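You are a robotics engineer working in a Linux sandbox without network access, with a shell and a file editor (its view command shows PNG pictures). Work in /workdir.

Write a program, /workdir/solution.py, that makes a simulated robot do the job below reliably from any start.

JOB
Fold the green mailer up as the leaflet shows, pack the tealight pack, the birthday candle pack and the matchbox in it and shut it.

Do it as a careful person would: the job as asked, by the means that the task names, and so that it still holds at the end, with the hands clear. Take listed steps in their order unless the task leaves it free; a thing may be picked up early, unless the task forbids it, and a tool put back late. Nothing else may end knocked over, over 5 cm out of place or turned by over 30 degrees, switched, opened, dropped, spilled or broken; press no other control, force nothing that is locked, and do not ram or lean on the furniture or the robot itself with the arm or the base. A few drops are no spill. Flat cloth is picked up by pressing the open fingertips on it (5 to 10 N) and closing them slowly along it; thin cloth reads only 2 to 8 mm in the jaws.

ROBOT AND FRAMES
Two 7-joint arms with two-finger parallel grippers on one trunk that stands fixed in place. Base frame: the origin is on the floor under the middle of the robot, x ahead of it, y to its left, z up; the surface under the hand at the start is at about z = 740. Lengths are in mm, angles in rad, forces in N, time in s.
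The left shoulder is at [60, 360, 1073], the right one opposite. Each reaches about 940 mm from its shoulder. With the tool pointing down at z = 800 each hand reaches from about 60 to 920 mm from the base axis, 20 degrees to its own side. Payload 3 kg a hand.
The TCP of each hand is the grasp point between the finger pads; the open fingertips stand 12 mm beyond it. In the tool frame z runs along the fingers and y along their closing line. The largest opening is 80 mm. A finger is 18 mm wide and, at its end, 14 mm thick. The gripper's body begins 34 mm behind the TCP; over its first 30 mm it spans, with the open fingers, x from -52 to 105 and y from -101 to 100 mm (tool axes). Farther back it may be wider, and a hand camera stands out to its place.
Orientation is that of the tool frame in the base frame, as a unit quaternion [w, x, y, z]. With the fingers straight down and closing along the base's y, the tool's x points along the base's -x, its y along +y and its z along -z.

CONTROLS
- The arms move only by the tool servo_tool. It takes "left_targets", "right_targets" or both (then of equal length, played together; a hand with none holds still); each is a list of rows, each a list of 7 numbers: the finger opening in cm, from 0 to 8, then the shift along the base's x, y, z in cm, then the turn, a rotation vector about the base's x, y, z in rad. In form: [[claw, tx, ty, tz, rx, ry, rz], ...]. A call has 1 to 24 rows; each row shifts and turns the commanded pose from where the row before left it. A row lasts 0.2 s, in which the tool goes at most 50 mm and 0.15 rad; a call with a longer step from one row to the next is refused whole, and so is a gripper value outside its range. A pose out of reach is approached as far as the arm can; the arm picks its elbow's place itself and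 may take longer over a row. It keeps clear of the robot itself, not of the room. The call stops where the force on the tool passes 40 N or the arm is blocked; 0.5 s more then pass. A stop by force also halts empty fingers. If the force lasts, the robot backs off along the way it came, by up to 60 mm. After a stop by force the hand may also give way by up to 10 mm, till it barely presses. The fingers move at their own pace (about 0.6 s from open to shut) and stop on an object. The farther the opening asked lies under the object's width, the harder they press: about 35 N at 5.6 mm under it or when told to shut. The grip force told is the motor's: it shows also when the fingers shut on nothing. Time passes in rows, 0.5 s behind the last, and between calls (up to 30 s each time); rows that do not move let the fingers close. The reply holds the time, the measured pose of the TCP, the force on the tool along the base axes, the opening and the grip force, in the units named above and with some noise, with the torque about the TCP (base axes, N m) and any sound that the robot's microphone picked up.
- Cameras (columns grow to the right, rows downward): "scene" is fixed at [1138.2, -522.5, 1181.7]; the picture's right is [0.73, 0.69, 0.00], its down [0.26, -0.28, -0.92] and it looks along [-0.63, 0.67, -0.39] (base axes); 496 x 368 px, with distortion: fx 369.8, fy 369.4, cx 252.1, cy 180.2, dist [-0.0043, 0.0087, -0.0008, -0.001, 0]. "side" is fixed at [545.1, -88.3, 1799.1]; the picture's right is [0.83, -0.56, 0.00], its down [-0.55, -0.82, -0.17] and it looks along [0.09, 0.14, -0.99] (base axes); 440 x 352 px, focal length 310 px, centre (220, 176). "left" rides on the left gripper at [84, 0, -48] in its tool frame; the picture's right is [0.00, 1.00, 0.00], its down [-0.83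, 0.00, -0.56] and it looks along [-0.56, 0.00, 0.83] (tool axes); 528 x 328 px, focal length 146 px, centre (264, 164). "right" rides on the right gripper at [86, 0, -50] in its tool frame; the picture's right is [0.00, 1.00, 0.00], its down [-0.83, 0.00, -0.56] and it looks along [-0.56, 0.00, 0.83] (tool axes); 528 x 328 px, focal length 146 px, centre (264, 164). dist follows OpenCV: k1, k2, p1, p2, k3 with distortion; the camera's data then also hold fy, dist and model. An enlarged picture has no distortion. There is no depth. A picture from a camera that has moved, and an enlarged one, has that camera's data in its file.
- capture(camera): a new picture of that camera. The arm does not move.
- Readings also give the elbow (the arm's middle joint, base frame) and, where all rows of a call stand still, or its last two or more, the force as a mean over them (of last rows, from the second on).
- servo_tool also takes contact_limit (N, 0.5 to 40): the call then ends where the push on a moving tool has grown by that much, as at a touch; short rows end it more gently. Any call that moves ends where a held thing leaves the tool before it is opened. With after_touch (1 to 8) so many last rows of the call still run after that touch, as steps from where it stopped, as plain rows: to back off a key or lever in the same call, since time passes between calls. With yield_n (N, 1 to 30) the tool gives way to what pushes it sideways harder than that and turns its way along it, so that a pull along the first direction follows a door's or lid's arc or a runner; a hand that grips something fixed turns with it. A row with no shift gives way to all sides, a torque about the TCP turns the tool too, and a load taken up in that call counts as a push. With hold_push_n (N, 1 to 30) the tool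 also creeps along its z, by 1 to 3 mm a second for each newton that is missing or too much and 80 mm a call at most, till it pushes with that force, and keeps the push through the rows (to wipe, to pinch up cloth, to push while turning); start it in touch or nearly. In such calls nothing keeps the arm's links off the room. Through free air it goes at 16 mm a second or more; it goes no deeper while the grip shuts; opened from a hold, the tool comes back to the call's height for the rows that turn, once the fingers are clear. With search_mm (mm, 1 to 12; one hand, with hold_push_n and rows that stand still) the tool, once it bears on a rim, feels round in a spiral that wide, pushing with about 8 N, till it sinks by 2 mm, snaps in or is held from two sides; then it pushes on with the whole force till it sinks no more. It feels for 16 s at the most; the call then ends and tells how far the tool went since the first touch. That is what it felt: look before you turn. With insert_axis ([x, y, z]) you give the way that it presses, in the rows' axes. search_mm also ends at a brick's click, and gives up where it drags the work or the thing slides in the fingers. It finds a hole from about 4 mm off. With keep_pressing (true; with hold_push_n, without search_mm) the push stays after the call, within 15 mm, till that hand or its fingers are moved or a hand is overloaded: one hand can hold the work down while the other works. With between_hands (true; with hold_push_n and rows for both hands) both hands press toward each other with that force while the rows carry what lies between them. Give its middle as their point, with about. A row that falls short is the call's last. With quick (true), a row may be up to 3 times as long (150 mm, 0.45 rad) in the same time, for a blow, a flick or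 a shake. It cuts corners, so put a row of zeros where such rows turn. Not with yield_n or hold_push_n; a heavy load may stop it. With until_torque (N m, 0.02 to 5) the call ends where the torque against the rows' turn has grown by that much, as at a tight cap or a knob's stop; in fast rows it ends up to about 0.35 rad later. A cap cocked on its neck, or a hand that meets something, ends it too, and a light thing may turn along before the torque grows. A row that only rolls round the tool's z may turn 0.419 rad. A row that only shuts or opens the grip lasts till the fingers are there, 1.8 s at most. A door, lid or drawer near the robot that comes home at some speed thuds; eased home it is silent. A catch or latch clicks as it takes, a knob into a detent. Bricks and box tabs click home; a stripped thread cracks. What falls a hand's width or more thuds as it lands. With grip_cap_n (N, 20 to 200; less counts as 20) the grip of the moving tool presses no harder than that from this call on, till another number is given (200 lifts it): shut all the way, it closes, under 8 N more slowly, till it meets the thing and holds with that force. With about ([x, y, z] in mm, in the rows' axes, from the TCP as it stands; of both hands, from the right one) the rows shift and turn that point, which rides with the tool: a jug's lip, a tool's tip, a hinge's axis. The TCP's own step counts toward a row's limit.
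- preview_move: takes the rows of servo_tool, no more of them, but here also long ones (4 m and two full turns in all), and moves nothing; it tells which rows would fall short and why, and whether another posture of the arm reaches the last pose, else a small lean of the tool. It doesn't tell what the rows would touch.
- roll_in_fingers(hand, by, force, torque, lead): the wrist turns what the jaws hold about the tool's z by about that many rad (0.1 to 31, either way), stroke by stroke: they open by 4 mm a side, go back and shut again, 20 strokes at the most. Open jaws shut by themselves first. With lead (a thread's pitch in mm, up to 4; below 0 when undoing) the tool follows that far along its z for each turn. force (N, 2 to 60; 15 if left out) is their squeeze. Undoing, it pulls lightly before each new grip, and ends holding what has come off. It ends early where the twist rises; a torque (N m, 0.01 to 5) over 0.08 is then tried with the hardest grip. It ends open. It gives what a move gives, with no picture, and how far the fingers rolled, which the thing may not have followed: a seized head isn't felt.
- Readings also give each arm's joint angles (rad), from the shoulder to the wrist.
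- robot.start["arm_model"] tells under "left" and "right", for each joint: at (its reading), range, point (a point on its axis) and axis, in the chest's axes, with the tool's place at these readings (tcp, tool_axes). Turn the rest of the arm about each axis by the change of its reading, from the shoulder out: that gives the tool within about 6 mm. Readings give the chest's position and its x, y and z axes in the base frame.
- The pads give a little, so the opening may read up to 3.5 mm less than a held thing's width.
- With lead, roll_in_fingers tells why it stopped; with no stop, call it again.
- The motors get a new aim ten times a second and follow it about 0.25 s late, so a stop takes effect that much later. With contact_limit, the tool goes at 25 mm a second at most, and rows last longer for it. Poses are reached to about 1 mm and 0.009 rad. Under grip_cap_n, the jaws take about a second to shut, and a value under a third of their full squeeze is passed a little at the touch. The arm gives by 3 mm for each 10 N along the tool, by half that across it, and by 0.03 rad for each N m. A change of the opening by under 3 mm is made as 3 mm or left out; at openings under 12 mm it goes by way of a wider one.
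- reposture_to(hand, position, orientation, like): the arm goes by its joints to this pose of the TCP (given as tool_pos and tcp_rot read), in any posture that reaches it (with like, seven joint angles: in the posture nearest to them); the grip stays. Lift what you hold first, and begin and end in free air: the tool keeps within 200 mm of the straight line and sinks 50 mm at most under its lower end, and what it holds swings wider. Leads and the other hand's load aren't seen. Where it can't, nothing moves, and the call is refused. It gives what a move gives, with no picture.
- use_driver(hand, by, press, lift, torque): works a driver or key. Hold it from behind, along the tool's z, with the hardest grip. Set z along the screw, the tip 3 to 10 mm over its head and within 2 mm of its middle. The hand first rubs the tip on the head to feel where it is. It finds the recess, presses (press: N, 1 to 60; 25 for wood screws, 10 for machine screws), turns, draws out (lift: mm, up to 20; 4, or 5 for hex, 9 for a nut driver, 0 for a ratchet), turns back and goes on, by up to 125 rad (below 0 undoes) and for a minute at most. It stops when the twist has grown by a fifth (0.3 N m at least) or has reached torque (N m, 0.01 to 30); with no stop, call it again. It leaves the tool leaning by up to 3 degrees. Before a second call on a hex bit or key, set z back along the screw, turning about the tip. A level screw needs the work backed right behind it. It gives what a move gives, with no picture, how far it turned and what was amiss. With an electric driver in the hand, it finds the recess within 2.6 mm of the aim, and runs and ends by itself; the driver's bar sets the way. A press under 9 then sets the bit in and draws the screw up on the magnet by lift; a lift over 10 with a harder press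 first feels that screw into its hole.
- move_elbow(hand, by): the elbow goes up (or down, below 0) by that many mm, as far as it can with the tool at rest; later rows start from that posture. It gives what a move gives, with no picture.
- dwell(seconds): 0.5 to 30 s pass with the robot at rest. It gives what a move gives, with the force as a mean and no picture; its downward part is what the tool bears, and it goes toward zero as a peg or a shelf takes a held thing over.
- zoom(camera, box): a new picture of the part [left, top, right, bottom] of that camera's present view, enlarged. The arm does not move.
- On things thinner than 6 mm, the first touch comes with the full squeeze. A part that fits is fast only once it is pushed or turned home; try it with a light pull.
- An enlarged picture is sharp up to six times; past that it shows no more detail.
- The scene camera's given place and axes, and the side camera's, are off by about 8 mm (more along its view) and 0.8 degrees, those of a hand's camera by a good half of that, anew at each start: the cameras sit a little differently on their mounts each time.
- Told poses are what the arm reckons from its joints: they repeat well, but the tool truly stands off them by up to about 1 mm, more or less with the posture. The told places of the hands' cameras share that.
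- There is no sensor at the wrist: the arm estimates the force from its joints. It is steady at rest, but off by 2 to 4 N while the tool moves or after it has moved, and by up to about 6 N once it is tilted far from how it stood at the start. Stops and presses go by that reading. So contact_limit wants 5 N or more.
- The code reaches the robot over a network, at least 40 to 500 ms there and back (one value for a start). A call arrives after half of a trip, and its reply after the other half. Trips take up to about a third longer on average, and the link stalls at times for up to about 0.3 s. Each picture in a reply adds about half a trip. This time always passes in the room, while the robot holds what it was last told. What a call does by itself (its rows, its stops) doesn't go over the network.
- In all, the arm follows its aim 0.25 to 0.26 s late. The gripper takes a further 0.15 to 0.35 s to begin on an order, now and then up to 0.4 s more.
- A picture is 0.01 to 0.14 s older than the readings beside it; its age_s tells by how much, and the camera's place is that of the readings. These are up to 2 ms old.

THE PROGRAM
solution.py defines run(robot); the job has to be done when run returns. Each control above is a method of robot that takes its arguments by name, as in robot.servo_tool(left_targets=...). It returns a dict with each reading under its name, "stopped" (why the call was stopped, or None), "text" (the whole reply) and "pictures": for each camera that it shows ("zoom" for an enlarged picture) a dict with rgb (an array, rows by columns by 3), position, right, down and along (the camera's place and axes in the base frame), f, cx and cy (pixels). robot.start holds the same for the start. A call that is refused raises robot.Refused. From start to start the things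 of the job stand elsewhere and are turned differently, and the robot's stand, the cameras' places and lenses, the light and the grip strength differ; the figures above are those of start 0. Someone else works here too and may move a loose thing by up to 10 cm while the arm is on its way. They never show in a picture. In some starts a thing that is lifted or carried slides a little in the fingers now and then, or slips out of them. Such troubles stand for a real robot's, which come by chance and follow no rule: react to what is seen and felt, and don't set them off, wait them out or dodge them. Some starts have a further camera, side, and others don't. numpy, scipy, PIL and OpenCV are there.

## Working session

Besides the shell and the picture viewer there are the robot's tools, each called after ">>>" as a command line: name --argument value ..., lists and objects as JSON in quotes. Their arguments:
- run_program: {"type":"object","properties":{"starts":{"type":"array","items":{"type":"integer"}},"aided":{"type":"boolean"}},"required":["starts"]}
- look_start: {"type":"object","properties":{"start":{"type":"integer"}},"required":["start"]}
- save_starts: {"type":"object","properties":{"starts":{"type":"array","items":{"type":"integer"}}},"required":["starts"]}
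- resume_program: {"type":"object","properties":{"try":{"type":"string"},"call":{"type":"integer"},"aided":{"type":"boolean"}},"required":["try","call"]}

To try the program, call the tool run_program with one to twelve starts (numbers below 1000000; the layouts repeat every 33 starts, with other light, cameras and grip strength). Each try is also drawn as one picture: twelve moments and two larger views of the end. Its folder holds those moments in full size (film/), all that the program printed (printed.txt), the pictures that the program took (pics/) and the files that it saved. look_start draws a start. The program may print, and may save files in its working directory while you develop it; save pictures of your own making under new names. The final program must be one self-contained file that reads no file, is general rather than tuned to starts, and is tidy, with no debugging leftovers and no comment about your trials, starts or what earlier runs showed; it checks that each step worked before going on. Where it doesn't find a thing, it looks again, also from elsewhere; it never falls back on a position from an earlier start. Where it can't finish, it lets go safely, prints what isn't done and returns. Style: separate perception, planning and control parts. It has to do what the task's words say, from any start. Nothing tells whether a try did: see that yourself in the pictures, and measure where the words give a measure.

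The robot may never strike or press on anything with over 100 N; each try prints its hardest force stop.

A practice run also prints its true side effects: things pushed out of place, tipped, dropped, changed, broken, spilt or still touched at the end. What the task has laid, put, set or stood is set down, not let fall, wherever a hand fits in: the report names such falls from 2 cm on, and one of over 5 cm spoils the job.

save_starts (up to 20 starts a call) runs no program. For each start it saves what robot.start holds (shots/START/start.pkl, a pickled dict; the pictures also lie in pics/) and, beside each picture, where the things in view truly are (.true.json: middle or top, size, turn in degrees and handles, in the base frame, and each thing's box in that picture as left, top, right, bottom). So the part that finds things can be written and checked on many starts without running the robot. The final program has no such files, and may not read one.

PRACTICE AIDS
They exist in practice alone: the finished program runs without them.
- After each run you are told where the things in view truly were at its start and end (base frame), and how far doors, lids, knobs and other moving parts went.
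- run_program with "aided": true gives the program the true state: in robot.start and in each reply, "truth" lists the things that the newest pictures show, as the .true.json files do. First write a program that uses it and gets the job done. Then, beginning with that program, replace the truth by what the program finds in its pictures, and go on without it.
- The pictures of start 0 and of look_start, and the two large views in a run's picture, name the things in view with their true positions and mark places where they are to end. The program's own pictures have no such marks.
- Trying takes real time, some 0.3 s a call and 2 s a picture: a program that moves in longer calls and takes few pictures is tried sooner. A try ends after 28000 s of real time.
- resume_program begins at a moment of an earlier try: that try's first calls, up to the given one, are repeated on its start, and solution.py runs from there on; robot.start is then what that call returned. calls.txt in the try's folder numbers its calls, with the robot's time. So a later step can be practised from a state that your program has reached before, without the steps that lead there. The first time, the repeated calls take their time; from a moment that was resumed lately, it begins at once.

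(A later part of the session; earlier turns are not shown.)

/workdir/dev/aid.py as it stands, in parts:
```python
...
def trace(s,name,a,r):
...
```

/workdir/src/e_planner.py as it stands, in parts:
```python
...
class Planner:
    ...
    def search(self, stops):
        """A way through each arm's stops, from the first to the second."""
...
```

>>> resume_program --try "runs/098_start9" --call 623 --aided true

```text
start 9: the program ran to its end; ended at 1197 s after 182 calls; force stops 0; side effects: none; picture: runs/102_start9/film.png
truly, at the start (base frame, mm): green mailer middle [520.0, 238.0, 741.0], turned -32.0 degrees; tealight pack middle [802.0, 17.0, 749.0], turned 26.0 degrees; green mailer inside top [522.0, 242.0, 743.0], turned -32.0 degrees; birthday candle pack middle [851.0, -93.0, 748.0], turned -78.0 degrees; matchbox middle [765.0, 203.0, 748.0], turned 138.0 degrees; green mailer left back ear middle [473.0, 373.0, 741.0], turned to 0.0 degrees (shut 90.0, open 0.0); green mailer right front ear middle [567.0, 103.0, 741.0], turned to -0.0 degrees (shut 90.0, open 0.0); green mailer left outer wall middle [417.0, 302.0, 741.0], turned to -0.0 degrees (shut 90.0, open 0.0); green mailer back wall middle [568.0, 316.0, 741.0], turned to -0.0 degrees (shut 90.0, open 0.0); green mailer left wall top middle [387.0, 321.0, 741.0], turned to 0.0 degrees (shut 90.0, open 0.0); green mailer left lid wing middle [530.0, 446.0, 741.0], turned to 0.0 degrees (shut 90.0, open 0.0); green mailer left inner wall middle [357.0, 339.0, 741.0], turned to 0.0 degrees (shut 90.0, open 0.0); green mailer lid middle [615.0, 393.0, 741.0], turned to -0.0 degrees (shut 90.0, open 0.0); green mailer left front ear middle [378.0, 220.0, 741.0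], turned to -0.0 degrees (shut 90.0, open 0.0); green mailer front wall middle [472.0, 161.0, 741.0], turned to 0.0 degrees (shut 90.0, open 0.0); green mailer right back ear middle [662.0, 257.0, 741.0], turned to 0.0 degrees (shut 90.0, open 0.0)
truly, at the end (base frame, mm): green mailer middle [510.0, 239.0, 741.0], turned -62.0 degrees; tealight pack middle [523.0, 217.0, 752.0], turned 26.0 degrees; green mailer inside top [513.0, 241.0, 743.0], turned -62.0 degrees; birthday candle pack middle [496.0, 263.0, 751.0], turned -153.0 degrees; matchbox middle [765.0, 203.0, 748.0], turned 138.0 degrees; green mailer front wall middle [458.0, 212.0, 774.0], turned to 90.3 degrees (shut 90.0, open 0.0); green mailer right inner wall middle [548.0, 167.0, 775.0], turned to 90.7 degrees (shut 90.0, open 0.0); green mailer right wall top middle [550.0, 164.0, 807.0], turned to 88.6 degrees (shut 90.0, open 0.0); green mailer right outer wall middle [551.0, 161.0, 774.0], turned to 89.6 degrees (shut 90.0, open 0.0); green mailer left front ear middle [441.0, 299.0, 773.0], turned to 89.5 degrees (shut 90.0, open 0.0); green mailer back wall middle [562.0, 267.0, 774.0], turned to 89.8 degrees (shut 90.0, open 0.0); green mailer left inner wall middle [472.0, 311.0, 775.0], turned to 92.7 degrees (shut 90.0, open 0.0); green mailer left wall top middle [470.0, 315.0, 807.0], turned to 86.7 degrees (shut 90.0, open 0.0); green mailer left outer wall middle [468.0, 318.0, 774.0], turned to 89.6 degrees (shut 90.0, open 0.0); green mailer lid middle [571.0, 272.0, 863.0], turned to -9.7 degrees (shut 90.0, open 0.0); green mailer left back ear middle [499.0, 330.0, 773.0], turned to 89.5 degrees (shut 90.0, open 0.0)
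truly, parts that move: green mailer left back ear turns from 90 (shut) to 0 (open) degrees: 0 at the start, 0 to 89.5 on the way, 89.5 at the end; green mailer right front ear turns from 90 (shut) to 0 (open) degrees: -0 at the start, -0 to -0 on the way, -0 at the end; green mailer left outer wall turns from 90 (shut) to 0 (open) degrees: -0 at the start, -0 to 89.6 on the way, 89.6 at the end; green mailer back wall turns from 90 (shut) to 0 (open) degrees: -0 at the start, -0 to 89.9 on the way, 89.8 at the end; green mailer left wall top turns from 90 (shut) to 0 (open) degrees: 0 at the start, 0 to 87.6 on the way, 86.7 at the end; green mailer left lid wing turns from 90 (shut) to 0 (open) degrees: 0 at the start, 0 to 0 on the way, 0 at the end; green mailer left inner wall turns from 90 (shut) to 0 (open) degrees: 0 at the start, 0 to 92.7 on the way, 92.7 at the end; green mailer lid turns from 90 (shut) to 0 (open) degrees: -0 at the start, -10.8 to -0 on the way, -9.7 at the end
-1.8 29 29 29 29 28 29 29 28
-1.2 29 29 28 29 29 28 29 29
-0.6 27 29 24 28 28 22SS 28 28
0.6 27 27 27 27 27 27 29 27
1.1 25 27 27 25 27 27 25 27
1.5 24 24 24 24 24 24 24 24
0 29 29 27 29 29 27SSSSS 29 29
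```

```bash
cd /workdir && cat > dev/f.sh <<'E'
#!/bin/bash
# f.sh run from to [width]
awk -F'[# ]' -v a=$2 -v b=$3 '$2>=a && $2<=b' /workdir/runs/$1/trace.txt | grep -v "^[^ ]* [^@]* rep " | sed -E 's/ ser//; s/stopped in //; s/ (t[+-]=8[5-9]|i[+-]=9[0-4])//g; s/ fe[+-]=-[0-9]*//g' | cut -c1-${4:-170}
E
chmod +x dev/f.sh; dev/f.sh 098_start10 286 305; python3 - <<'E'
import re,glob
for f in sorted(glob.glob('/workdir/runs/09[678]*/trace.txt')):
    prev=None
    for l in open(f):
        m=re.search(r'@([-\d.]+),([-\d.]+),([-\d.]+),z(-?\d+)',l);ws=dict(re.findall(r'([lr])\([^)]*\)w([\d.]+)',l))
        if not m: prev=None;continue
        cur=([float(v) for v in m.groups()],ws)
        if prev and any(h in prev[1] and 1<float(prev[1][h])<5 and float(w)>20 for h,w in ws.items()):
            d=[a-b for a,b in zip(cur[0],prev[0])]
            if max(abs(d[0]),abs(d[1]))>5: print(f[14:26],l[:28],['%.0f'%v for v in d])
        prev=cur
E
```

```text
#286 raise- F=86 lid=-8 fe-=83 be-=77 o-=47 i-=36 w-=60 @0.3,-0.3,0.1,z0
#297 roll- B=68 lid=-8 fe-=83 be-=77 o-=47 i-=36 w-=60 @0.5,-0.3,-0.0,z0
#298 roll- lid=-8 fe-=83 be-=77 o-=47 i-=36 @0.4,-0.4,-0.2,z0 l(-233,-0,65.7)w60.0 f(-3,2,1) r(163,96,97.5)w40.0 f(-1,-1,0)
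#303 roll- lid=-10 w+=-2 fe-=83 be-=76 o-=52 t-=2 i-=45 @-60.0,-42.0,-11.4,z17 l(-233,-0,65.2)w60.0 f(-2,0,0) r(127,73,37.1)w40.0 f(1,2,0)
#304 roll- lid=-10 w+=-2 fe-=83 be-=76 o-=52 t-=2 i-=45 @-60.3,-42.4,-11.5,z17 l(-232,0,65.1)w60.0 f(-2,0,0) r(127,73,36.9)w0.0 f(0,2,0)
#305 roll- lid=-10 fe-=83 be-=76 o-=53 t-=2 i-=44 @-61.4,-45.9,-13.2,z15 l(-232,0,64.9)w60.0 f(-3,1,1) r(127,58,35.8)w0.0 f(-1,0,1)
096_start2/t #323 roll+ ser fe+=86 be+=87 ['-14', '-1', '-1', '-1']
096_start2/t #364 roll+ ser fe+=86 be+=86 ['-12', '1', '-1', '-1']
096_start2/t #541 roll- ser t+=87 i+=92 t ['7', '2', '-2', '-2']
096_start3/t #448 roll- ser B=87 t+=78 i+ ['8', '0', '-1', '-1']
096_start3/t #488 roll- ser t+=78 i+=101  ['6', '1', '-2', '-1']
096_start7/t #322 roll- ser t-=88 w-=95 @ ['11', '5', '2', '-2']
098_start14/ #103 >a wing ser F=76 fe+=-1 ['-3', '-7', '0', '0']
098_start9/t #626 >pack matchbox ser lid= ['-7', '16', '0', '0']
```

```bash
cd /workdir && grep -A8 "wing+" runs/098_start12/steps.txt | cut -c1-130 | tail -10; n=$(grep "shut lid" runs/098_start12/steps.txt | head -1 | cut -d' ' -f1 | tr -d '#'); dev/f.sh 098_start12 $n $((n+30)) 150; head -c 1500 runs/098_start12/printed.txt | cut -c1-150
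```

```text
#689 wing+ r1.0 ok0.74 e0,-0,0 w+=88
#713 tuck flap l1.0 ok0.68 e0,-1,-0 lid=-9/-11 tuck=53
#733 shut lid l0.9 ok0.69 e1,-0,-0 F=82/90 lid=37 tuck=91
#755 shut lid l1.1 ok0.62 e1,-1,-0 F=84/91 lid=57 tuck=94/44
#780 shut lid l1.1 ok0.57 e0,-1,0 lid=59/56 tuck=107/33
#805 shut lid l1.1 ok0.62 e-0,-1,-0 lid=59/57 tuck=70/34
#830 shut lid l1.1 ok0.66 e-1,-1,-0 lid=57 tuck=34
#855 tuck flap r1.0 ok0.66W e-1,0,0 lid=44 tuck=29 w-=94/88
#883 >tuck flap r1.1 ok0.68 e-1,1,1 lid=59/57 w-=96/88
#735 shut lid lid=-11 tuck=54 w-=85 @-0.8,0.0,0.1,z0
#736 shut lid lid=-11 tuck=54 w-=85 @-0.8,0.0,0.1,z0 l(-0,94,243.3)w72.0 f(-2,-2,2)
#741 shut lid lid=-11 tuck=138 w-=85 @-0.7,1.3,0.1,z2 l(-1,77,159.7)w50.6 f(-4,-1,5)
#742 shut lid lid=-10 tuck=160 w-=85 @-1.3,0.8,-0.1,z1 l(0,67,147.8)w19.0 f(-3,-1,2)
#743 shut lid dwe lid=-10 tuck=157 w-=85 @-1.3,0.8,-0.1,z1 l(-0,67,147.8)w21.4 f(-3,-1,2)
#744 shut lid lid=29 tuck=143 w-=86 @-0.1,-6.3,0.3,z0 l(1,-2,130.7)w34.2 f(-4,-2,10)
#745 shut lid lid=48 tuck=131 w-=88 @-0.6,-10.3,-0.2,z0 l(1,-20,114.3)w44.8 f(-3,1,5)
#746 shut lid in lid=61 tuck=130 w-=88 @-0.9,-14.3,-0.2,z0 l(1,-31,96.2)w49.3 f(-2,0,7)
#747 shut lid lid=61 tuck=114 w-=88 @-1.1,-17.3,-0.2,z0 l(0,-38,93.2)w65.3 f(-1,-1,3)
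#748 shut lid low lid=67 tuck=104 @-0.1,-17.4,-0.2,z0 l(2,-34,104.7)w65.1 f(-4,-2,5) row 10 (left hand): the force on the tool changed
#749 shut lid low lid=65 tuck=104 w-=88 @-1.1,-17.3,-0.2,z0 l(1,-34,105.5)w73.0 f(-3,-1,4)
#750 shut lid low lid=38 w-=87 @-0.7,-21.7,0.1,z0 l(1,-26,158.5)w73.0 f(-5,-1,1)
#751 shut lid low lid=38 w-=87 @-0.7,-21.7,0.1,z0
#757 shut lid low lid=38 w-=87 @-0.4,-0.5,0.1,z0
#758 shut lid lid=38 w-=87 @-0.4,-0.5,0.1,z0 l(0,-8,180.9)w80.0 f(-4,-1,1)
#763 shut lid lid=38 w-=87 @-0.4,-0.5,0.1,z0 l(1,-14,136.8)w80.0 f(-3,-2,2)
4 cams e0.6,-0.7,0.1
Trying to pack the tealight pack: a move was stopped: stopped in row 9 (right hand): the held thing left the tool; the commanded pose is now the measu
#519 pack tealight r1.0 a[-0. -1.] c[0. 0.] ok0.64 e1,-0,0 IN 22,4,3,90 true [22.1  3.6 12. ]
Trying to shut the lid: the hand met something.
#755 shut lid l1.1 ok0.62 e1,-1,-0 F=84/91 lid=57 tuck=94/44
#780 shut lid l1.1 ok0.57 e0,-1,0 lid=59/56 tuck=107/33
#805 shut lid l1.1 ok0.62 e-0,-1,-0 lid=59/57 tuck=70/34
#830 shut lid l1.1 ok0.66 e-1,-1,-0 lid=57 tuck=34
#855 tuck flap r1.0 ok0.66W e-1,0,0 lid=44 tuck=29 w-=94/88
Trying to slide the mailer to fold the tuck flap: the mailer has moved.
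  STOP #906 stopped in row 4 (right hand): the force on the tool passed its limit at 45 N (the readings are from
Trying to slide the mailer to fold the tuck flap: a move was stopped: stopped in row 3 (right hand): the force on the tool changed by as much as was a
  STOP #922 stopped in row 4 (right hand): the force on the tool passed its limit at 47 N (the readings are from
Trying to slide the mailer to fold the tuck flap: a move was stopped: stopped in row 3 (right hand): the force on the tool changed by as much as was a
  STOP #938 stopped in row 4 (right hand): the force on the tool passed its limit at 44 N (the readings are from
Trying to slide 
```

```bash
cd /workdir && for r in 096_start2 096_start3 096_start4 098_start10 098_start11 098_start14; do echo $r; grep "shut lid" runs/$r/trace.txt | grep -v " rep " | head -12 | sed -n '5p;6p;7p;8p;9p;10p' | sed -E 's/ ser//; s/#[0-9]* shut lid//; s/ [tiw][+-]=[-0-9]*//g; s/ [FB]=[0-9]*//g; s/,[-0-9.]*,z[-0-9]*//; s/ [lr]\([^)]*\)w[0-9.]* f\([-0-9]*,[-0-9]*,/ f/; s/\)//; s/@[-0-9.]*,/y/; s/lid=/L/; s/tuck=/T/' | tr '\n' '|'; echo; done; grep -n "def read_mailer" -B60 -A45 src/c_perception.py | sed -n 1,125p
```

```text
096_start2
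 dwe L-18 T157 y-2.6 f3| L29 T143 y-6.3 f12| L50 T128 y-6.1 f3| in L62 T127 y-12.6 f3| L62 T111 y-15.6 f2| low L81 T98 y-15.6 f6|
096_start3
 L-7 T157 y4.0 f3| dwe L-7 T157 y3.7 f2| L32 T143 y-4.7 f9| L50 T129 y-7.5 f3| in L62 T128 y-12.7 f5| L62 T112 y-15.7 f5|
096_start4
 L-15 T158 y-0.2 f1| dwe L-15 T158 y-0.2 f1| L28 T142 y-11.7 f15| L45 T131 y-11.7 f4| in L61 T129 y-13.6 f4| L60 T113 y-16.6 f2|
098_start10
 dwe L75 T101 y31.3 f3| L72 T102 y41.1 f1| L72 T102 y41.1 f0| in L78 T100 y39.9 f2| L78 T99 y39.4 f1| low L87 T92 y37.3 f1|
098_start11
 dwe L-12 T157 y1.9 f-0| L27 T144 y-9.0 f14| L44 T134 y-14.4 f4| in L61 T131 y-16.5 f2| L60 T114 y-18.0 f0| low L70 T104 y-19.9 f15|
098_start14
 dwe L-16 T158 y-0.5 f2| L31 T141 y-3.8 f11| L50 T129 y-7.9 f5| in L62 T128 y-12.9 f5| L62 T112 y-15.8 f1| low L82 T97 y-16.8 f5|
250-        step = np.zeros(len(x))
251-        for width in np.geomspace(reach, reach / 3, 5):
252-            weighted = slopes * 0.2 / (1 + ((errors + step @ slopes) / width) ** 2) ** 2
253-            normal = weighted @ slopes.T + np.eye(len(x))
254-            step = -np.linalg.solve(normal, weighted @ errors + x)
255-        x = x + step
256-    close = np.abs(misfits(x)) < 2.5
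257-    spread = np.sqrt(np.diag(np.linalg.inv(normal))) * sigma
258-    return Fit(unpack(x)[0], dict(zip(names, spread)), close.sum() / max(len(close), 1), int(close.sum()))
259-
260-
261-def scan(shape, state, choices, views, rounds=1):
262-    """Tries the given values, one entry of the state after the other, for the silhouette with the most votes.
263-    Returns these votes, as an area, and the state. Print and other holes in the colour do not count."""
264-    def areas(view):
265-        votes = view.votes(shape.colour)
266-        votes = np.where(ndimage.binary_fill_holes(votes > 0), np.maximum(votes, 0.5), votes)
267-        pixel = view.depth(shape.hull(state)).mean() / view.f
268-        return cv2.GaussianBlur(votes, (0, 0), 2.5 / pixel) * min(pixel, 1.5) ** 2
269-
270-    def merit(trial):
271-        hull = shape.hull(trial)
272-        return sum(float(np.vdot(area, shape.draw(view, hull)[0])) for view, area in zip(views, weighted))
273-
274-    weighted = [areas(view) for view in views]
275-    first = state
276-    for name, values in list(choices.items()) * rounds:
277-        state = {**state, name: max(values, key=lambda value: merit({**state, name: value}) - 4 * abs(value - first[name]))}
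278-    return merit(state), state
279-
280-
281-MAILER = mailer_shape()
282-FOLDS, LOOSE_FOLDS = list(PANELS)[1:], ("lid", "tuck", "wing+", "wing-")
283-WORKSPACE = (100, -900), (1200, 900)
284-
285-
286-def find_blank(views):
287-    """The rough place of the flat blank, and a score up to 1."""
288-    top = TopView(*WORKSPACE, 8)
289-    card, band = pattern([panel.outline for panel in PANELS.values()], 8, 30)
290-    votes = top.votes(views, "green", CARD)
291-    return top.search([(votes, *evenly(card, 0.5)), (votes, *evenly(band, -0.5))], range(-180, 180, 4))
292-
293-
294-def calibrate(views, blank):
295-    """Fits the flat blank's place and the errors of all cameras together."""
296-    free = {"x": 20, "y": 20, "yaw": 5}
297-    free.update({(view.camera, k): size * (1 if view.camera in HANDS else 2)
298-                 for view in views for k, size in enumerate(CAMERA_ERROR)})
299-    return fit(MAILER, blank, free, views, (25, 20, 12, 8, 5, 3, 3))
300-
301-
302-def around(value, reach, step):
303-    return value + np.arange(-reach, reach + 1, step)
304-
305-
306-def places_near(state, shift, angle, step):
307-    return {"x": around(state["x"], shift, step), "y": around(state["y"], shift, step), "yaw": around(state["yaw"], angle, step / 2)}
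308-
309-
310:def read_mailer(views, before, expected, wide=False):
311-    """The mailer's place and folds after a step that should have changed it from before to expected."""
312-    changed = [name for name in FOLDS if abs(expected[name] - before[name]) > 3]
313-    movable = [name for name in FOLDS if wide or name not in latched_folds(before)]
314-    angles = {}
315-    for name in movable if wide else changed:
316-        low, high = sorted((before[name], expected[name]))
317-        values = around(expected[name], 150, 5)
318-        angles[name] = values[(values > low - 22) & (values < min(high + 22, 125 if name == "tuck" else 94))]
319-        if "ear" in name:  # An ear shows against the table only while it stands out.
320-            angles[name] = [0.0, low, high]
321-    guesses = []
322-    for guess, doubt in ((expected, 0), (before, 150)):
323-        places = places_near(guess, 120, 45, 6) if wide else places_near(guess, 24, 6, 4)
324-        merit, state = scan(MAILER, guess, {**places, **angles}, views, 3 if wide else 2)
325-        guesses.append((merit - doubt, state))
326-    free = {"x": 8, "y": 8, "yaw": 3, **{name: 8 if name in changed or name in LOOSE_FOLDS else 3 for name in movable}}
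327-    found = fit(MAILER, max(guesses, key=lambda guess: guess[0])[1], free, views)
328-    return found._replace(state={**found.state, **latched_folds(found.state)})
329-
330-
331-def table_tint(views, blank):
332-    """The table's hue as these views show it: round the blank or, before that is found, ahead of the robot."""
333-    if blank:
334-        points = apply(frame_of(blank), at_height(pattern([panel.outline for panel in PANELS.values()], 8, 70)[1], 0))
335-    else:
336-        points = at_height(within_outline(rectangle(350, 850, -400, 400), 20), TABLE_Z)
337-    tints = np.vstack([view.tints(points) for view in views])
338-    return np.median(tints, 0) if len(tints) > 30 else None
339-
340-
341-def find_leaflet(views):
342-    """Points all over the leaflet on its stand, which is known by its dark green drawings."""
343-    def row(height, drawings, gaps, weight):
344-        votes, y = top.votes(views, "green", height), height / 2
345-        return [(votes, *evenly(np.array([(x, y) for a, b in spans for x in range(a, b, 6)]), total))
346-                for spans, total in ((drawings, weight), (gaps, -weight)) if spans]
347-
348-    top = TopView(WORKSPACE[0], (1400, WORKSPACE[1][1]), 10)
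349-    layers = (row(52, [(-165, -110), (-30, 30), (90, 180)], [(-215, -190), (-85, -55), (55, 72), (195, 215)], 0.3)
350-              + row(200, [(-175, -110)], [(-70, -20)], 0.08) + row(105, [], [(-200, 200)], 0.12) + row(8, [], [(-200, 200)], 0.12))
351-    score, place = top.search(layers, range(-180, 180, 3))
352-    sheet = [(x, z / 2, z) for x in range(-210, 211, 15) for z in range(0, 271, 15)]
353-    return apply(frame_of(place), sheet) if score > 0.35 else np.zeros((0, 3))
354-
355-
```

```bash
cd /workdir && tail -4 runs/098_start10/steps.txt | cut -c1-120; grep "shut lid" runs/098_start10/trace.txt | grep -v " rep " | head -8 | sed -E 's/ ser//; s/ [ti][+-]=[-0-9]*//g' | cut -c1-150; grep "tuck flap" runs/098_start10/trace.txt | grep -v " rep " | tail -7| sed -E 's/ ser//; s/ [ti][+-]=[-0-9]*//g' | cut -c1-150; sed -n 135,250p src/c_perception.py
```

```text
#722 pack matchbox l1.0 a[-0. -0.] c[-4.  1.] ok0.57 e-1,-0,0 IN 22,-6,20,90 true [22.1 -7.1 30. ]
#759 wing+ r1.0 ok0.53W e-1,-0,0 w+=90
#792 tuck flap l1.0 ok0.58W e-1,0,0 lid=-15/-17 tuck=66
#824 shut lid l1.0 ok0.57 e-1,1,-0 lid=85/91 tuck=93/88
#828 shut lid lid=-17 tuck=66 w-=97 @0.3,1.3,-0.1,z0
#829 shut lid lid=-17 tuck=66 w-=97 @0.3,1.3,-0.1,z0 l(1,101,236.8)w72.1 f(0,-0,0)
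#834 shut lid lid=34 tuck=115 w-=97 @0.3,10.4,-0.1,z31 l(1,83,161.2)w49.8 f(1,2,8)
#835 shut lid lid=75 tuck=101 w-=97 @0.2,31.3,0.0,z47 l(1,72,147.7)w21.8 f(-1,1,3)
#836 shut lid dwe lid=75 tuck=101 w-=97 @0.2,31.3,0.0,z47 l(1,72,147.7)w21.8 f(-1,1,3)
#837 shut lid lid=72 tuck=102 w-=97 @0.3,41.1,-0.8,z0 l(2,-1,125.6)w35.2 f(0,0,1)
#838 shut lid lid=72 tuck=102 w-=97 @0.3,41.1,-0.8,z0 l(1,-19,113.3)w46.2 f(1,1,0)
#839 shut lid in lid=78 tuck=100 w-=97 @0.5,39.9,-0.8,z0 l(1,-30,94.7)w49.3 f(1,-0,2)
#805 tuck flap lid=-10 w-=97 @-0.4,0.7,0.0,z1 l(-0,89,226.3)w2.7 f(2,1,1)
#806 tuck flap turned lid=-32 tuck=115 w-=97 @0.3,7.1,0.5,z4 l(0,90,167.9)w2.9 f(1,2,14)
#807 tuck flap dwe turned lid=-32 tuck=115 w-=97 @0.3,7.1,0.5,z4 l(0,90,167.9)w2.7 f(2,2,13)
#808 tuck flap lid=-27 tuck=69 w-=97 @0.1,0.4,0.7,z1 l(-0,82,204.0)w2.7 f(2,0,-0)
#809 tuck flap lid=-18 tuck=66 w-=97 @0.1,0.4,0.7,z1 l(-0,82,203.9)w50.0 f(3,-0,-1)
#810 tuck flap lid=-17 tuck=66 w-=97 @0.1,0.4,0.7,z0 l(15,54,235.1)w50.0 f(2,0,-2)
#811 tuck flap lid=-17 tuck=66 w-=97 @0.1,0.4,0.7,z0
    a face is the number of its part and its corners, anticlockwise from outside."""

    def __init__(self, colour, parts, faces, spacing):
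        self.colour, self.parts = colour, parts
        self.corners = np.vstack([corners for _, corners in faces])
        self.corner_part = np.concatenate([[part] * len(corners) for part, corners in faces])
        self.cuts = np.cumsum([len(corners) for _, corners in faces])[:-1]
        edges = [(face, part, a + (b - a) * t, unit(b - a))
                 for face, (part, corners) in enumerate(faces) for a, b in zip(corners, np.roll(corners, -1, 0))
                 for t in np.linspace(0, 1, 2 * max(1, round(np.linalg.norm(b - a) / spacing)) + 1)[1::2]]
        self.face, self.part, self.points, self.tangents = (np.array(column) for column in zip(*edges))

    @staticmethod
    def place(frames, points):
        return np.einsum("nab,nb->na", frames[:, :3, :3], points) + frames[:, :3, 3]

    def hull(self, state):
        return self.place(self.parts(state)[self.corner_part], self.corners)

    def draw(self, view, hull):
        """The silhouette in a view, and which faces look at the camera."""
        mask, facing = np.zeros(view.free.shape, np.uint8), []
        for polygon in np.split(np.clip(view.project(hull), -3000, 3000), self.cuts):
            facing.append(cv2.contourArea(np.float32(polygon), True) < 0)
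            if facing[-1]:
                cv2.fillPoly(mask, [np.int32(np.round(polygon * 16))], 1, shift=4)
        return mask, np.array(facing)

    def edges(self, view, votes, state, reach):
        """The points on the silhouette's rim that can be seen, their normals in the picture,
        and the pixels where the colour ends (nan where it does not, within reach)."""
        frames = self.parts(state)[self.part]
        points = self.place(frames, self.points)
        pixels = view.project(points)
        along = view.project(self.place(frames, self.points + self.tangents)) - pixels
        normals = along[:, ::-1] * (-1, 1) / np.maximum(np.linalg.norm(along, axis=1), 1e-6)[:, None]
        scale = view.f / view.depth(points)
        mask, facing = self.draw(view, self.hull(state))
        probes = pixels[:, None] + normals[:, None] * (np.outer(scale, (-3, 0, 3.5, 6)) + (-1, 0, 1.5, 2))[..., None]
        filled = sample(np.float32(mask), probes) > 0.5
        seen = (sample(view.free, probes) > 0.9).all(1) & (sample(view.glare, probes)[:, 0] * (sample(votes, probes)[:, 0] < 0) < 0.5)
        chosen = np.flatnonzero(facing[self.face] & filled[:, 0] & ~filled[:, 2:].any(1) & seen)
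        if not len(chosen):
            return chosen, np.zeros((0, 2)), np.zeros((0, 2))
        pixels, normals, scale = pixels[chosen], normals[chosen], np.median(scale[chosen])
        side, span = round(3 + 4 * scale), round(2 + 2 * reach * scale)
        offsets = np.arange(-span - side, span + side + 1) / 2
        lines = pixels[:, None] + normals[:, None] * offsets[:, None]
        means = ndimage.uniform_filter1d(sample(votes, lines), side, axis=1)
        inner, outer = np.roll(means, side // 2 + 1, 1), np.roll(means, -(side // 2) - 1, 1)
        step = np.where((np.abs(offsets) <= span / 2) & (inner > 0.1) & (outer < -0.1), inner - outer, -1)
        at = np.argmax(step - 0.6 * np.abs(offsets) / span, 1)
        change = (np.gradient(sample(view.rgb, lines), axis=1) ** 2).sum(2)
        found = offsets[at]
        for _ in range(3):
            weights = change * np.exp(-((offsets - found[:, None]) / 1.5) ** 2) + 1e-9 * (offsets == offsets[at, None])
            found = weights @ offsets / weights.sum(1)
        found[step[np.arange(len(at)), at] < 0.7] = np.nan
        return chosen, normals, pixels + normals * found[:, None]


def mailer_shape():
    def parts(state):
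        return frame_of(state) @ np.array(list(panel_frames(state).values()))

    faces = []
    for part, panel in enumerate(PANELS.values()):
        outline = np.array(panel.outline, np.float32)
        outline = outline if cv2.contourArea(outline, True) > 0 else outline[::-1]
        faces += [(part, at_height(outline, CARD)), (part, at_height(outline[::-1], 0))]
    return Shape("green", parts, faces, 7)


def pack_shape(colour, size):
    outline = np.array(footprint(size))
    top, bottom = at_height(outline, size[2]), at_height(outline, 0)
    sides = [np.array([bottom[i - 1], bottom[i], top[i], top[i - 1]]) for i in range(4)]
    return Shape(colour, lambda state: frame_of(state)[None], [(0, face) for face in [top, bottom[::-1]] + sides], 4)


def camera_error(state, camera):
    return np.array([state.get((camera, k), 0.0) for k in range(len(CAMERA_ERROR))])


Fit = namedtuple("Fit", "state spread agreement points")


def fit(shape, state, free, views, reaches=(10, 6, 3, 3)):
    """Fits a shape's silhouette to the views. free tells, for the entries of the state that may change,
    by about how much; entries (camera, k) correct the cameras."""
    names, sigma = list(free), np.array(list(free.values()), float)
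    first = np.array([state.get(name, 0.0) for name in names])
    votes = [view.votes(shape.colour) for view in views]
    calibrated = {name[0] for name in names if isinstance(name, tuple)}

    def unpack(x):
        now = {**state, **dict(zip(names, first + x * sigma))}
        return now, [v.corrected(camera_error(now, v.camera)) if v.camera in calibrated else v for v in views]

    def misfits(x):
        now, cameras = unpack(x)
        frames, parts = shape.parts(now), [np.zeros(0)]
        for view, (chosen, normals, targets) in zip(cameras, edges):
            points = shape.place(frames[shape.part[chosen]], shape.points[chosen])
            pixel = view.depth(points) / view.f
            parts.append(((view.project(points) - targets) * normals).sum(1) * pixel / np.hypot(0.7, 0.5 * pixel))
        return np.concatenate(parts)

    x = np.zeros(len(names))
    for reach in reaches:
        now, cameras = unpack(x)
        edges = [shape.edges(view, vote_map, now, reach) for view, vote_map in zip(cameras, votes)]
        raw = misfits(x)
        errors = raw[np.isfinite(raw)]
        slopes = np.array([(misfits(x + 1e-3 * d) - raw)[np.isfinite(raw)] / 1e-3 for d in np.eye(len(x))])
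        step = np.zeros(len(x))
```

```bash
cd /workdir && grep -n "t-=8[0-9]" runs/098_start14/trace.txt | grep -v "roll-" | awk '{for(i=1;i<=NF;i++) if($i ~ /^t-=/){ if($i!=p) print; p=$i}}' | sed -E 's/ ser//' | cut -c1-200 | head -6; dev/f.sh 098_start14 308 312; sed -n 3,12p runs/098_start14/steps.txt | cut -c1-90; sed -n 40,75p dev/off.py | cut -c1-220; cat dev/sim.py
```

```text
182:#326 >backE+ rep F=88 lid=-14 fe+=-12 t-=83 i-=96 w-=97 @0.9,0.7,0.1,z0
#308 roll- seated be+=6 i-=96 @-5.5,1.9,2.9,z1 l(-88,1,34.8)w15.4 f(-14,-7,20) r(132,62,38.1)w2.8 f(10,5,1)
#309 roll- dwe seated be+=6 i-=96 @-5.5,1.9,2.9,z0 l(-88,1,34.8)w15.4 f(-14,-8,20) r(132,62,38.1)w2.8 f(10,5,1)
#310 roll- be+=5 t-=84 i-=96 @-7.7,0.6,2.5,z0 l(-84,-1,34.9)w27.2 f(-11,-3,4) r(130,61,38.1)w2.8 f(8,3,3)
#311 roll- be+=11 o+=2 w+=3 t-=83 i-=96 @-3.3,-14.4,10.9,z3 l(-161,-61,101.9)w26.3 f(-1,-1,1) r(126,59,36.4)w2.8 f(1,1,1)
#312 roll- be+=11 w+=3 t-=83 i-=96 @-3.3,-14.8,10.9,z7 l(-161,-61,101.9)w26.3 f(-1,-1,0) r(126,59,40.5)w2.8 f(1,0,-2)
#88 >a wing r1.0 ok0.90 e-1,1,-0 at 549,58,-85 F=77
#113 a wing l1.0 ok0.86 e-1,1,-0 w-=63
#141 back l1.0 ok0.90 e-1,-0,-0 B=79 lid=-11 w-=46
#176 backE- l1.0 ok0.86 e-0,-0,-0 be-=77 w-=53/64
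#201 frontE- l1.0 ok0.90 e-1,-1,-0 fe-=77/80 w-=62
#226 raise- l1.0 ok0.85 e-1,1,0 fe-=77/84 o-=49/47 t-=16/0 i-=13/36
#267 roll- l1.0 ok0.78 e-1,1,-0 B=92 fe-=90 be-=90 o-=90 t-=90/83 i-=90/96 w-=65/97
#323 >backE+ r1.1 ok0.83 e-1,1,-0 at 558,-29,-97 t-=90/83 w-=95
#346 backE+ r1.0 ok0.76 e-1,1,-0 be+=76/81 t-=90/83
#374 frontE+ r1.0 ok0.69 e-1,1,0 fe+=78/89 t-=90/83
    card=apply(frame,p.script.card_points());B={}
    for h,H in p.postures.items():
        a=pl.arms[h];b=a.balls(H);B[h]=b;L=(a.link>=2)&(a.link<6)
        print(h,'q0',H[0].round(1).tolist(),'free %.2f'%a.freedom(H).min(),'table %.0f'%((b[:,L,2]-a.radius[L]).min()-740),'own %.0f'%a.own_gap(b).min(),'card %.0f'%gap(b[:,L],a.radius[L],card,np.zeros(len(card))).min(),
    if len(B)==2: print('apart %.0f'%pl.arms_gap(pl.arms['left'],B['left'],pl.arms['right'],B['right']).min(),'score %.2f'%p.score)
def show(make,s,frame=None):
    st=start(s);pl=Planner(st);now={h:np.array(st[h+'_joint angles']) for h in HANDS};frame=tframe(s) if frame is None else frame
    p=pl.choose(make,frame,now)
    if p: explain(pl,p,frame)
    else: print('none')
def why(script,frame,s=0):
    pl=Planner(start(s));sk=script.sketch()
    paths=subdivide({r:[p.under(frame) for p in path] for r,path in sk.items()},60,.25)
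    for role,path in paths.items():
        path=[sk[role][0].under(frame)]+path
        for h in HANDS:
            a=pl.arms[h];o=''
            for P in path[::2]:
                q=a.postures(P);o+='.' if not len(q) else str(int(np.clip(a.freedom(q).max()*10,0,9)))
            t=pl.tracks(h,path,apply(frame,script.card_points()))
            print(role,h[0],o,None if t is None else round(t[2][0],2))
def fmap(make,poses,s=0):
    st=start(s);pl=Planner(st);now={h:np.array(st[h+'_joint angles']) for h in HANDS};sc=make();out=[]
    for v in poses:
        p=pl.choose(sc,on_table(*v),now);out.append('  -  ' if p is None else '%d%s%.1f'%(sc.index(p.script),p.hands['work'][0],p.score))
    return ' '.join(out)
def why2(script,v,order,s=0):
    st=start(s);pl=Planner(st);now={h:np.array(st[h+'_joint angles']) for h in HANDS}
    p=pl.assess(script,on_table(*v),dict(zip(('work','hold'),order)),now)
    if p: explain(pl,p,on_table(*v))
    else: why(script,on_table(*v),s)
def survey_views(s,folder='077'):
    d=pickle.load(open(f'/workdir/runs/{folder}_start{s}/survey.pkl','rb'));arms={h:Arm(d['start'],h) for h in HANDS};V=[]
    for v in d['views']:
        w=View(v['cam'],v['pic']);w=w.behind(np.vstack([arms[h].body(v['q'][h],Pose(*v['tool'][h])) for h in HANDS]));w.tag=v['tag'];V.append(w)
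    return d,V
exec(open('/workdir/dev/off.py').read())
import sys
WS=pickle.load(open('/workdir/dev/worlds.pkl','rb'))
def world_of(s):
    m,packs,tab,fixed=WS[s];st=start(s)
    return Planner({h:Arm(st,h) for h in HANDS}),World({**dict.fromkeys(list(PANELS)[1:],0.),**m},{p:packs[p.name] for p in PACKS},{},tab,fixed),{h:np.array(st[h+'_joint angles']) for h in HANDS}
def short(n): return n.replace('slide the mailer to ','>').replace('the ','').replace('birthday ','').replace(' pack','').replace('stand ','').replace('turn ','').replace('fold ','').replace(' up','').replace(' in','').replace(' wall','').replace('_ear','E').replace(' side','')
def simulate(s):
    pl,w,now=world_of(s);out=[];t0=time.time()
    try:
        for i in range(45):
            t=time.time();a=next_step(pl,w,now)
            if a is None: break
            p=pl.choose(a.scripts(w),w.frame,w.without(a.pack).room(),now)
            if p is None: raise Failure('no plan for '+a.name)
            for h,q in p.route: now[h]=q
            now.update({h:q[-1] for h,q in p.postures.items()})
            w=w.changed(a.result);o=short(a.name)
            if 'x' in a.result: o='>%d,%d,%d'%tuple(w.place)
            elif a.slot: w=w.without(a.pack)
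            elif a.pack:
                M=p.script.moves;dr=len(M)<9;sp=frame_of(w.packs[a.pack])[:3,3]+w.frame[:3,:3]@(M[-3].work[0].p-M[3].work[0].p);w=w._replace(packs={**w.packs,a.pack:{**w.packs[a.pack],'x':sp[0],'y':sp[1]}});o+=' %s%d,%d'%('drag' if dr else '',*sp[:2])
            out.append(o+('(%.1f)'%p.score if p.score<.5 else '')+('[%ds]'%(time.time()-t) if time.time()-t>15 else ''))
    except Failure as e: out.append('FAIL '+str(e))
    out=' '.join(out).replace('backE+ frontE+ raise+ roll+','SIDE+').replace('backE- frontE- raise- roll-','SIDE-').replace('wing+ wing- tuck flap shut lid','LID').replace('a wing back','BACK').replace('pack ','')
    print(s,out,'%ds'%(time.time()-t0),flush=True);return pl,w,now
if __name__=='__main__':
    for s in sys.argv[1:]: simulate(int(s))
```

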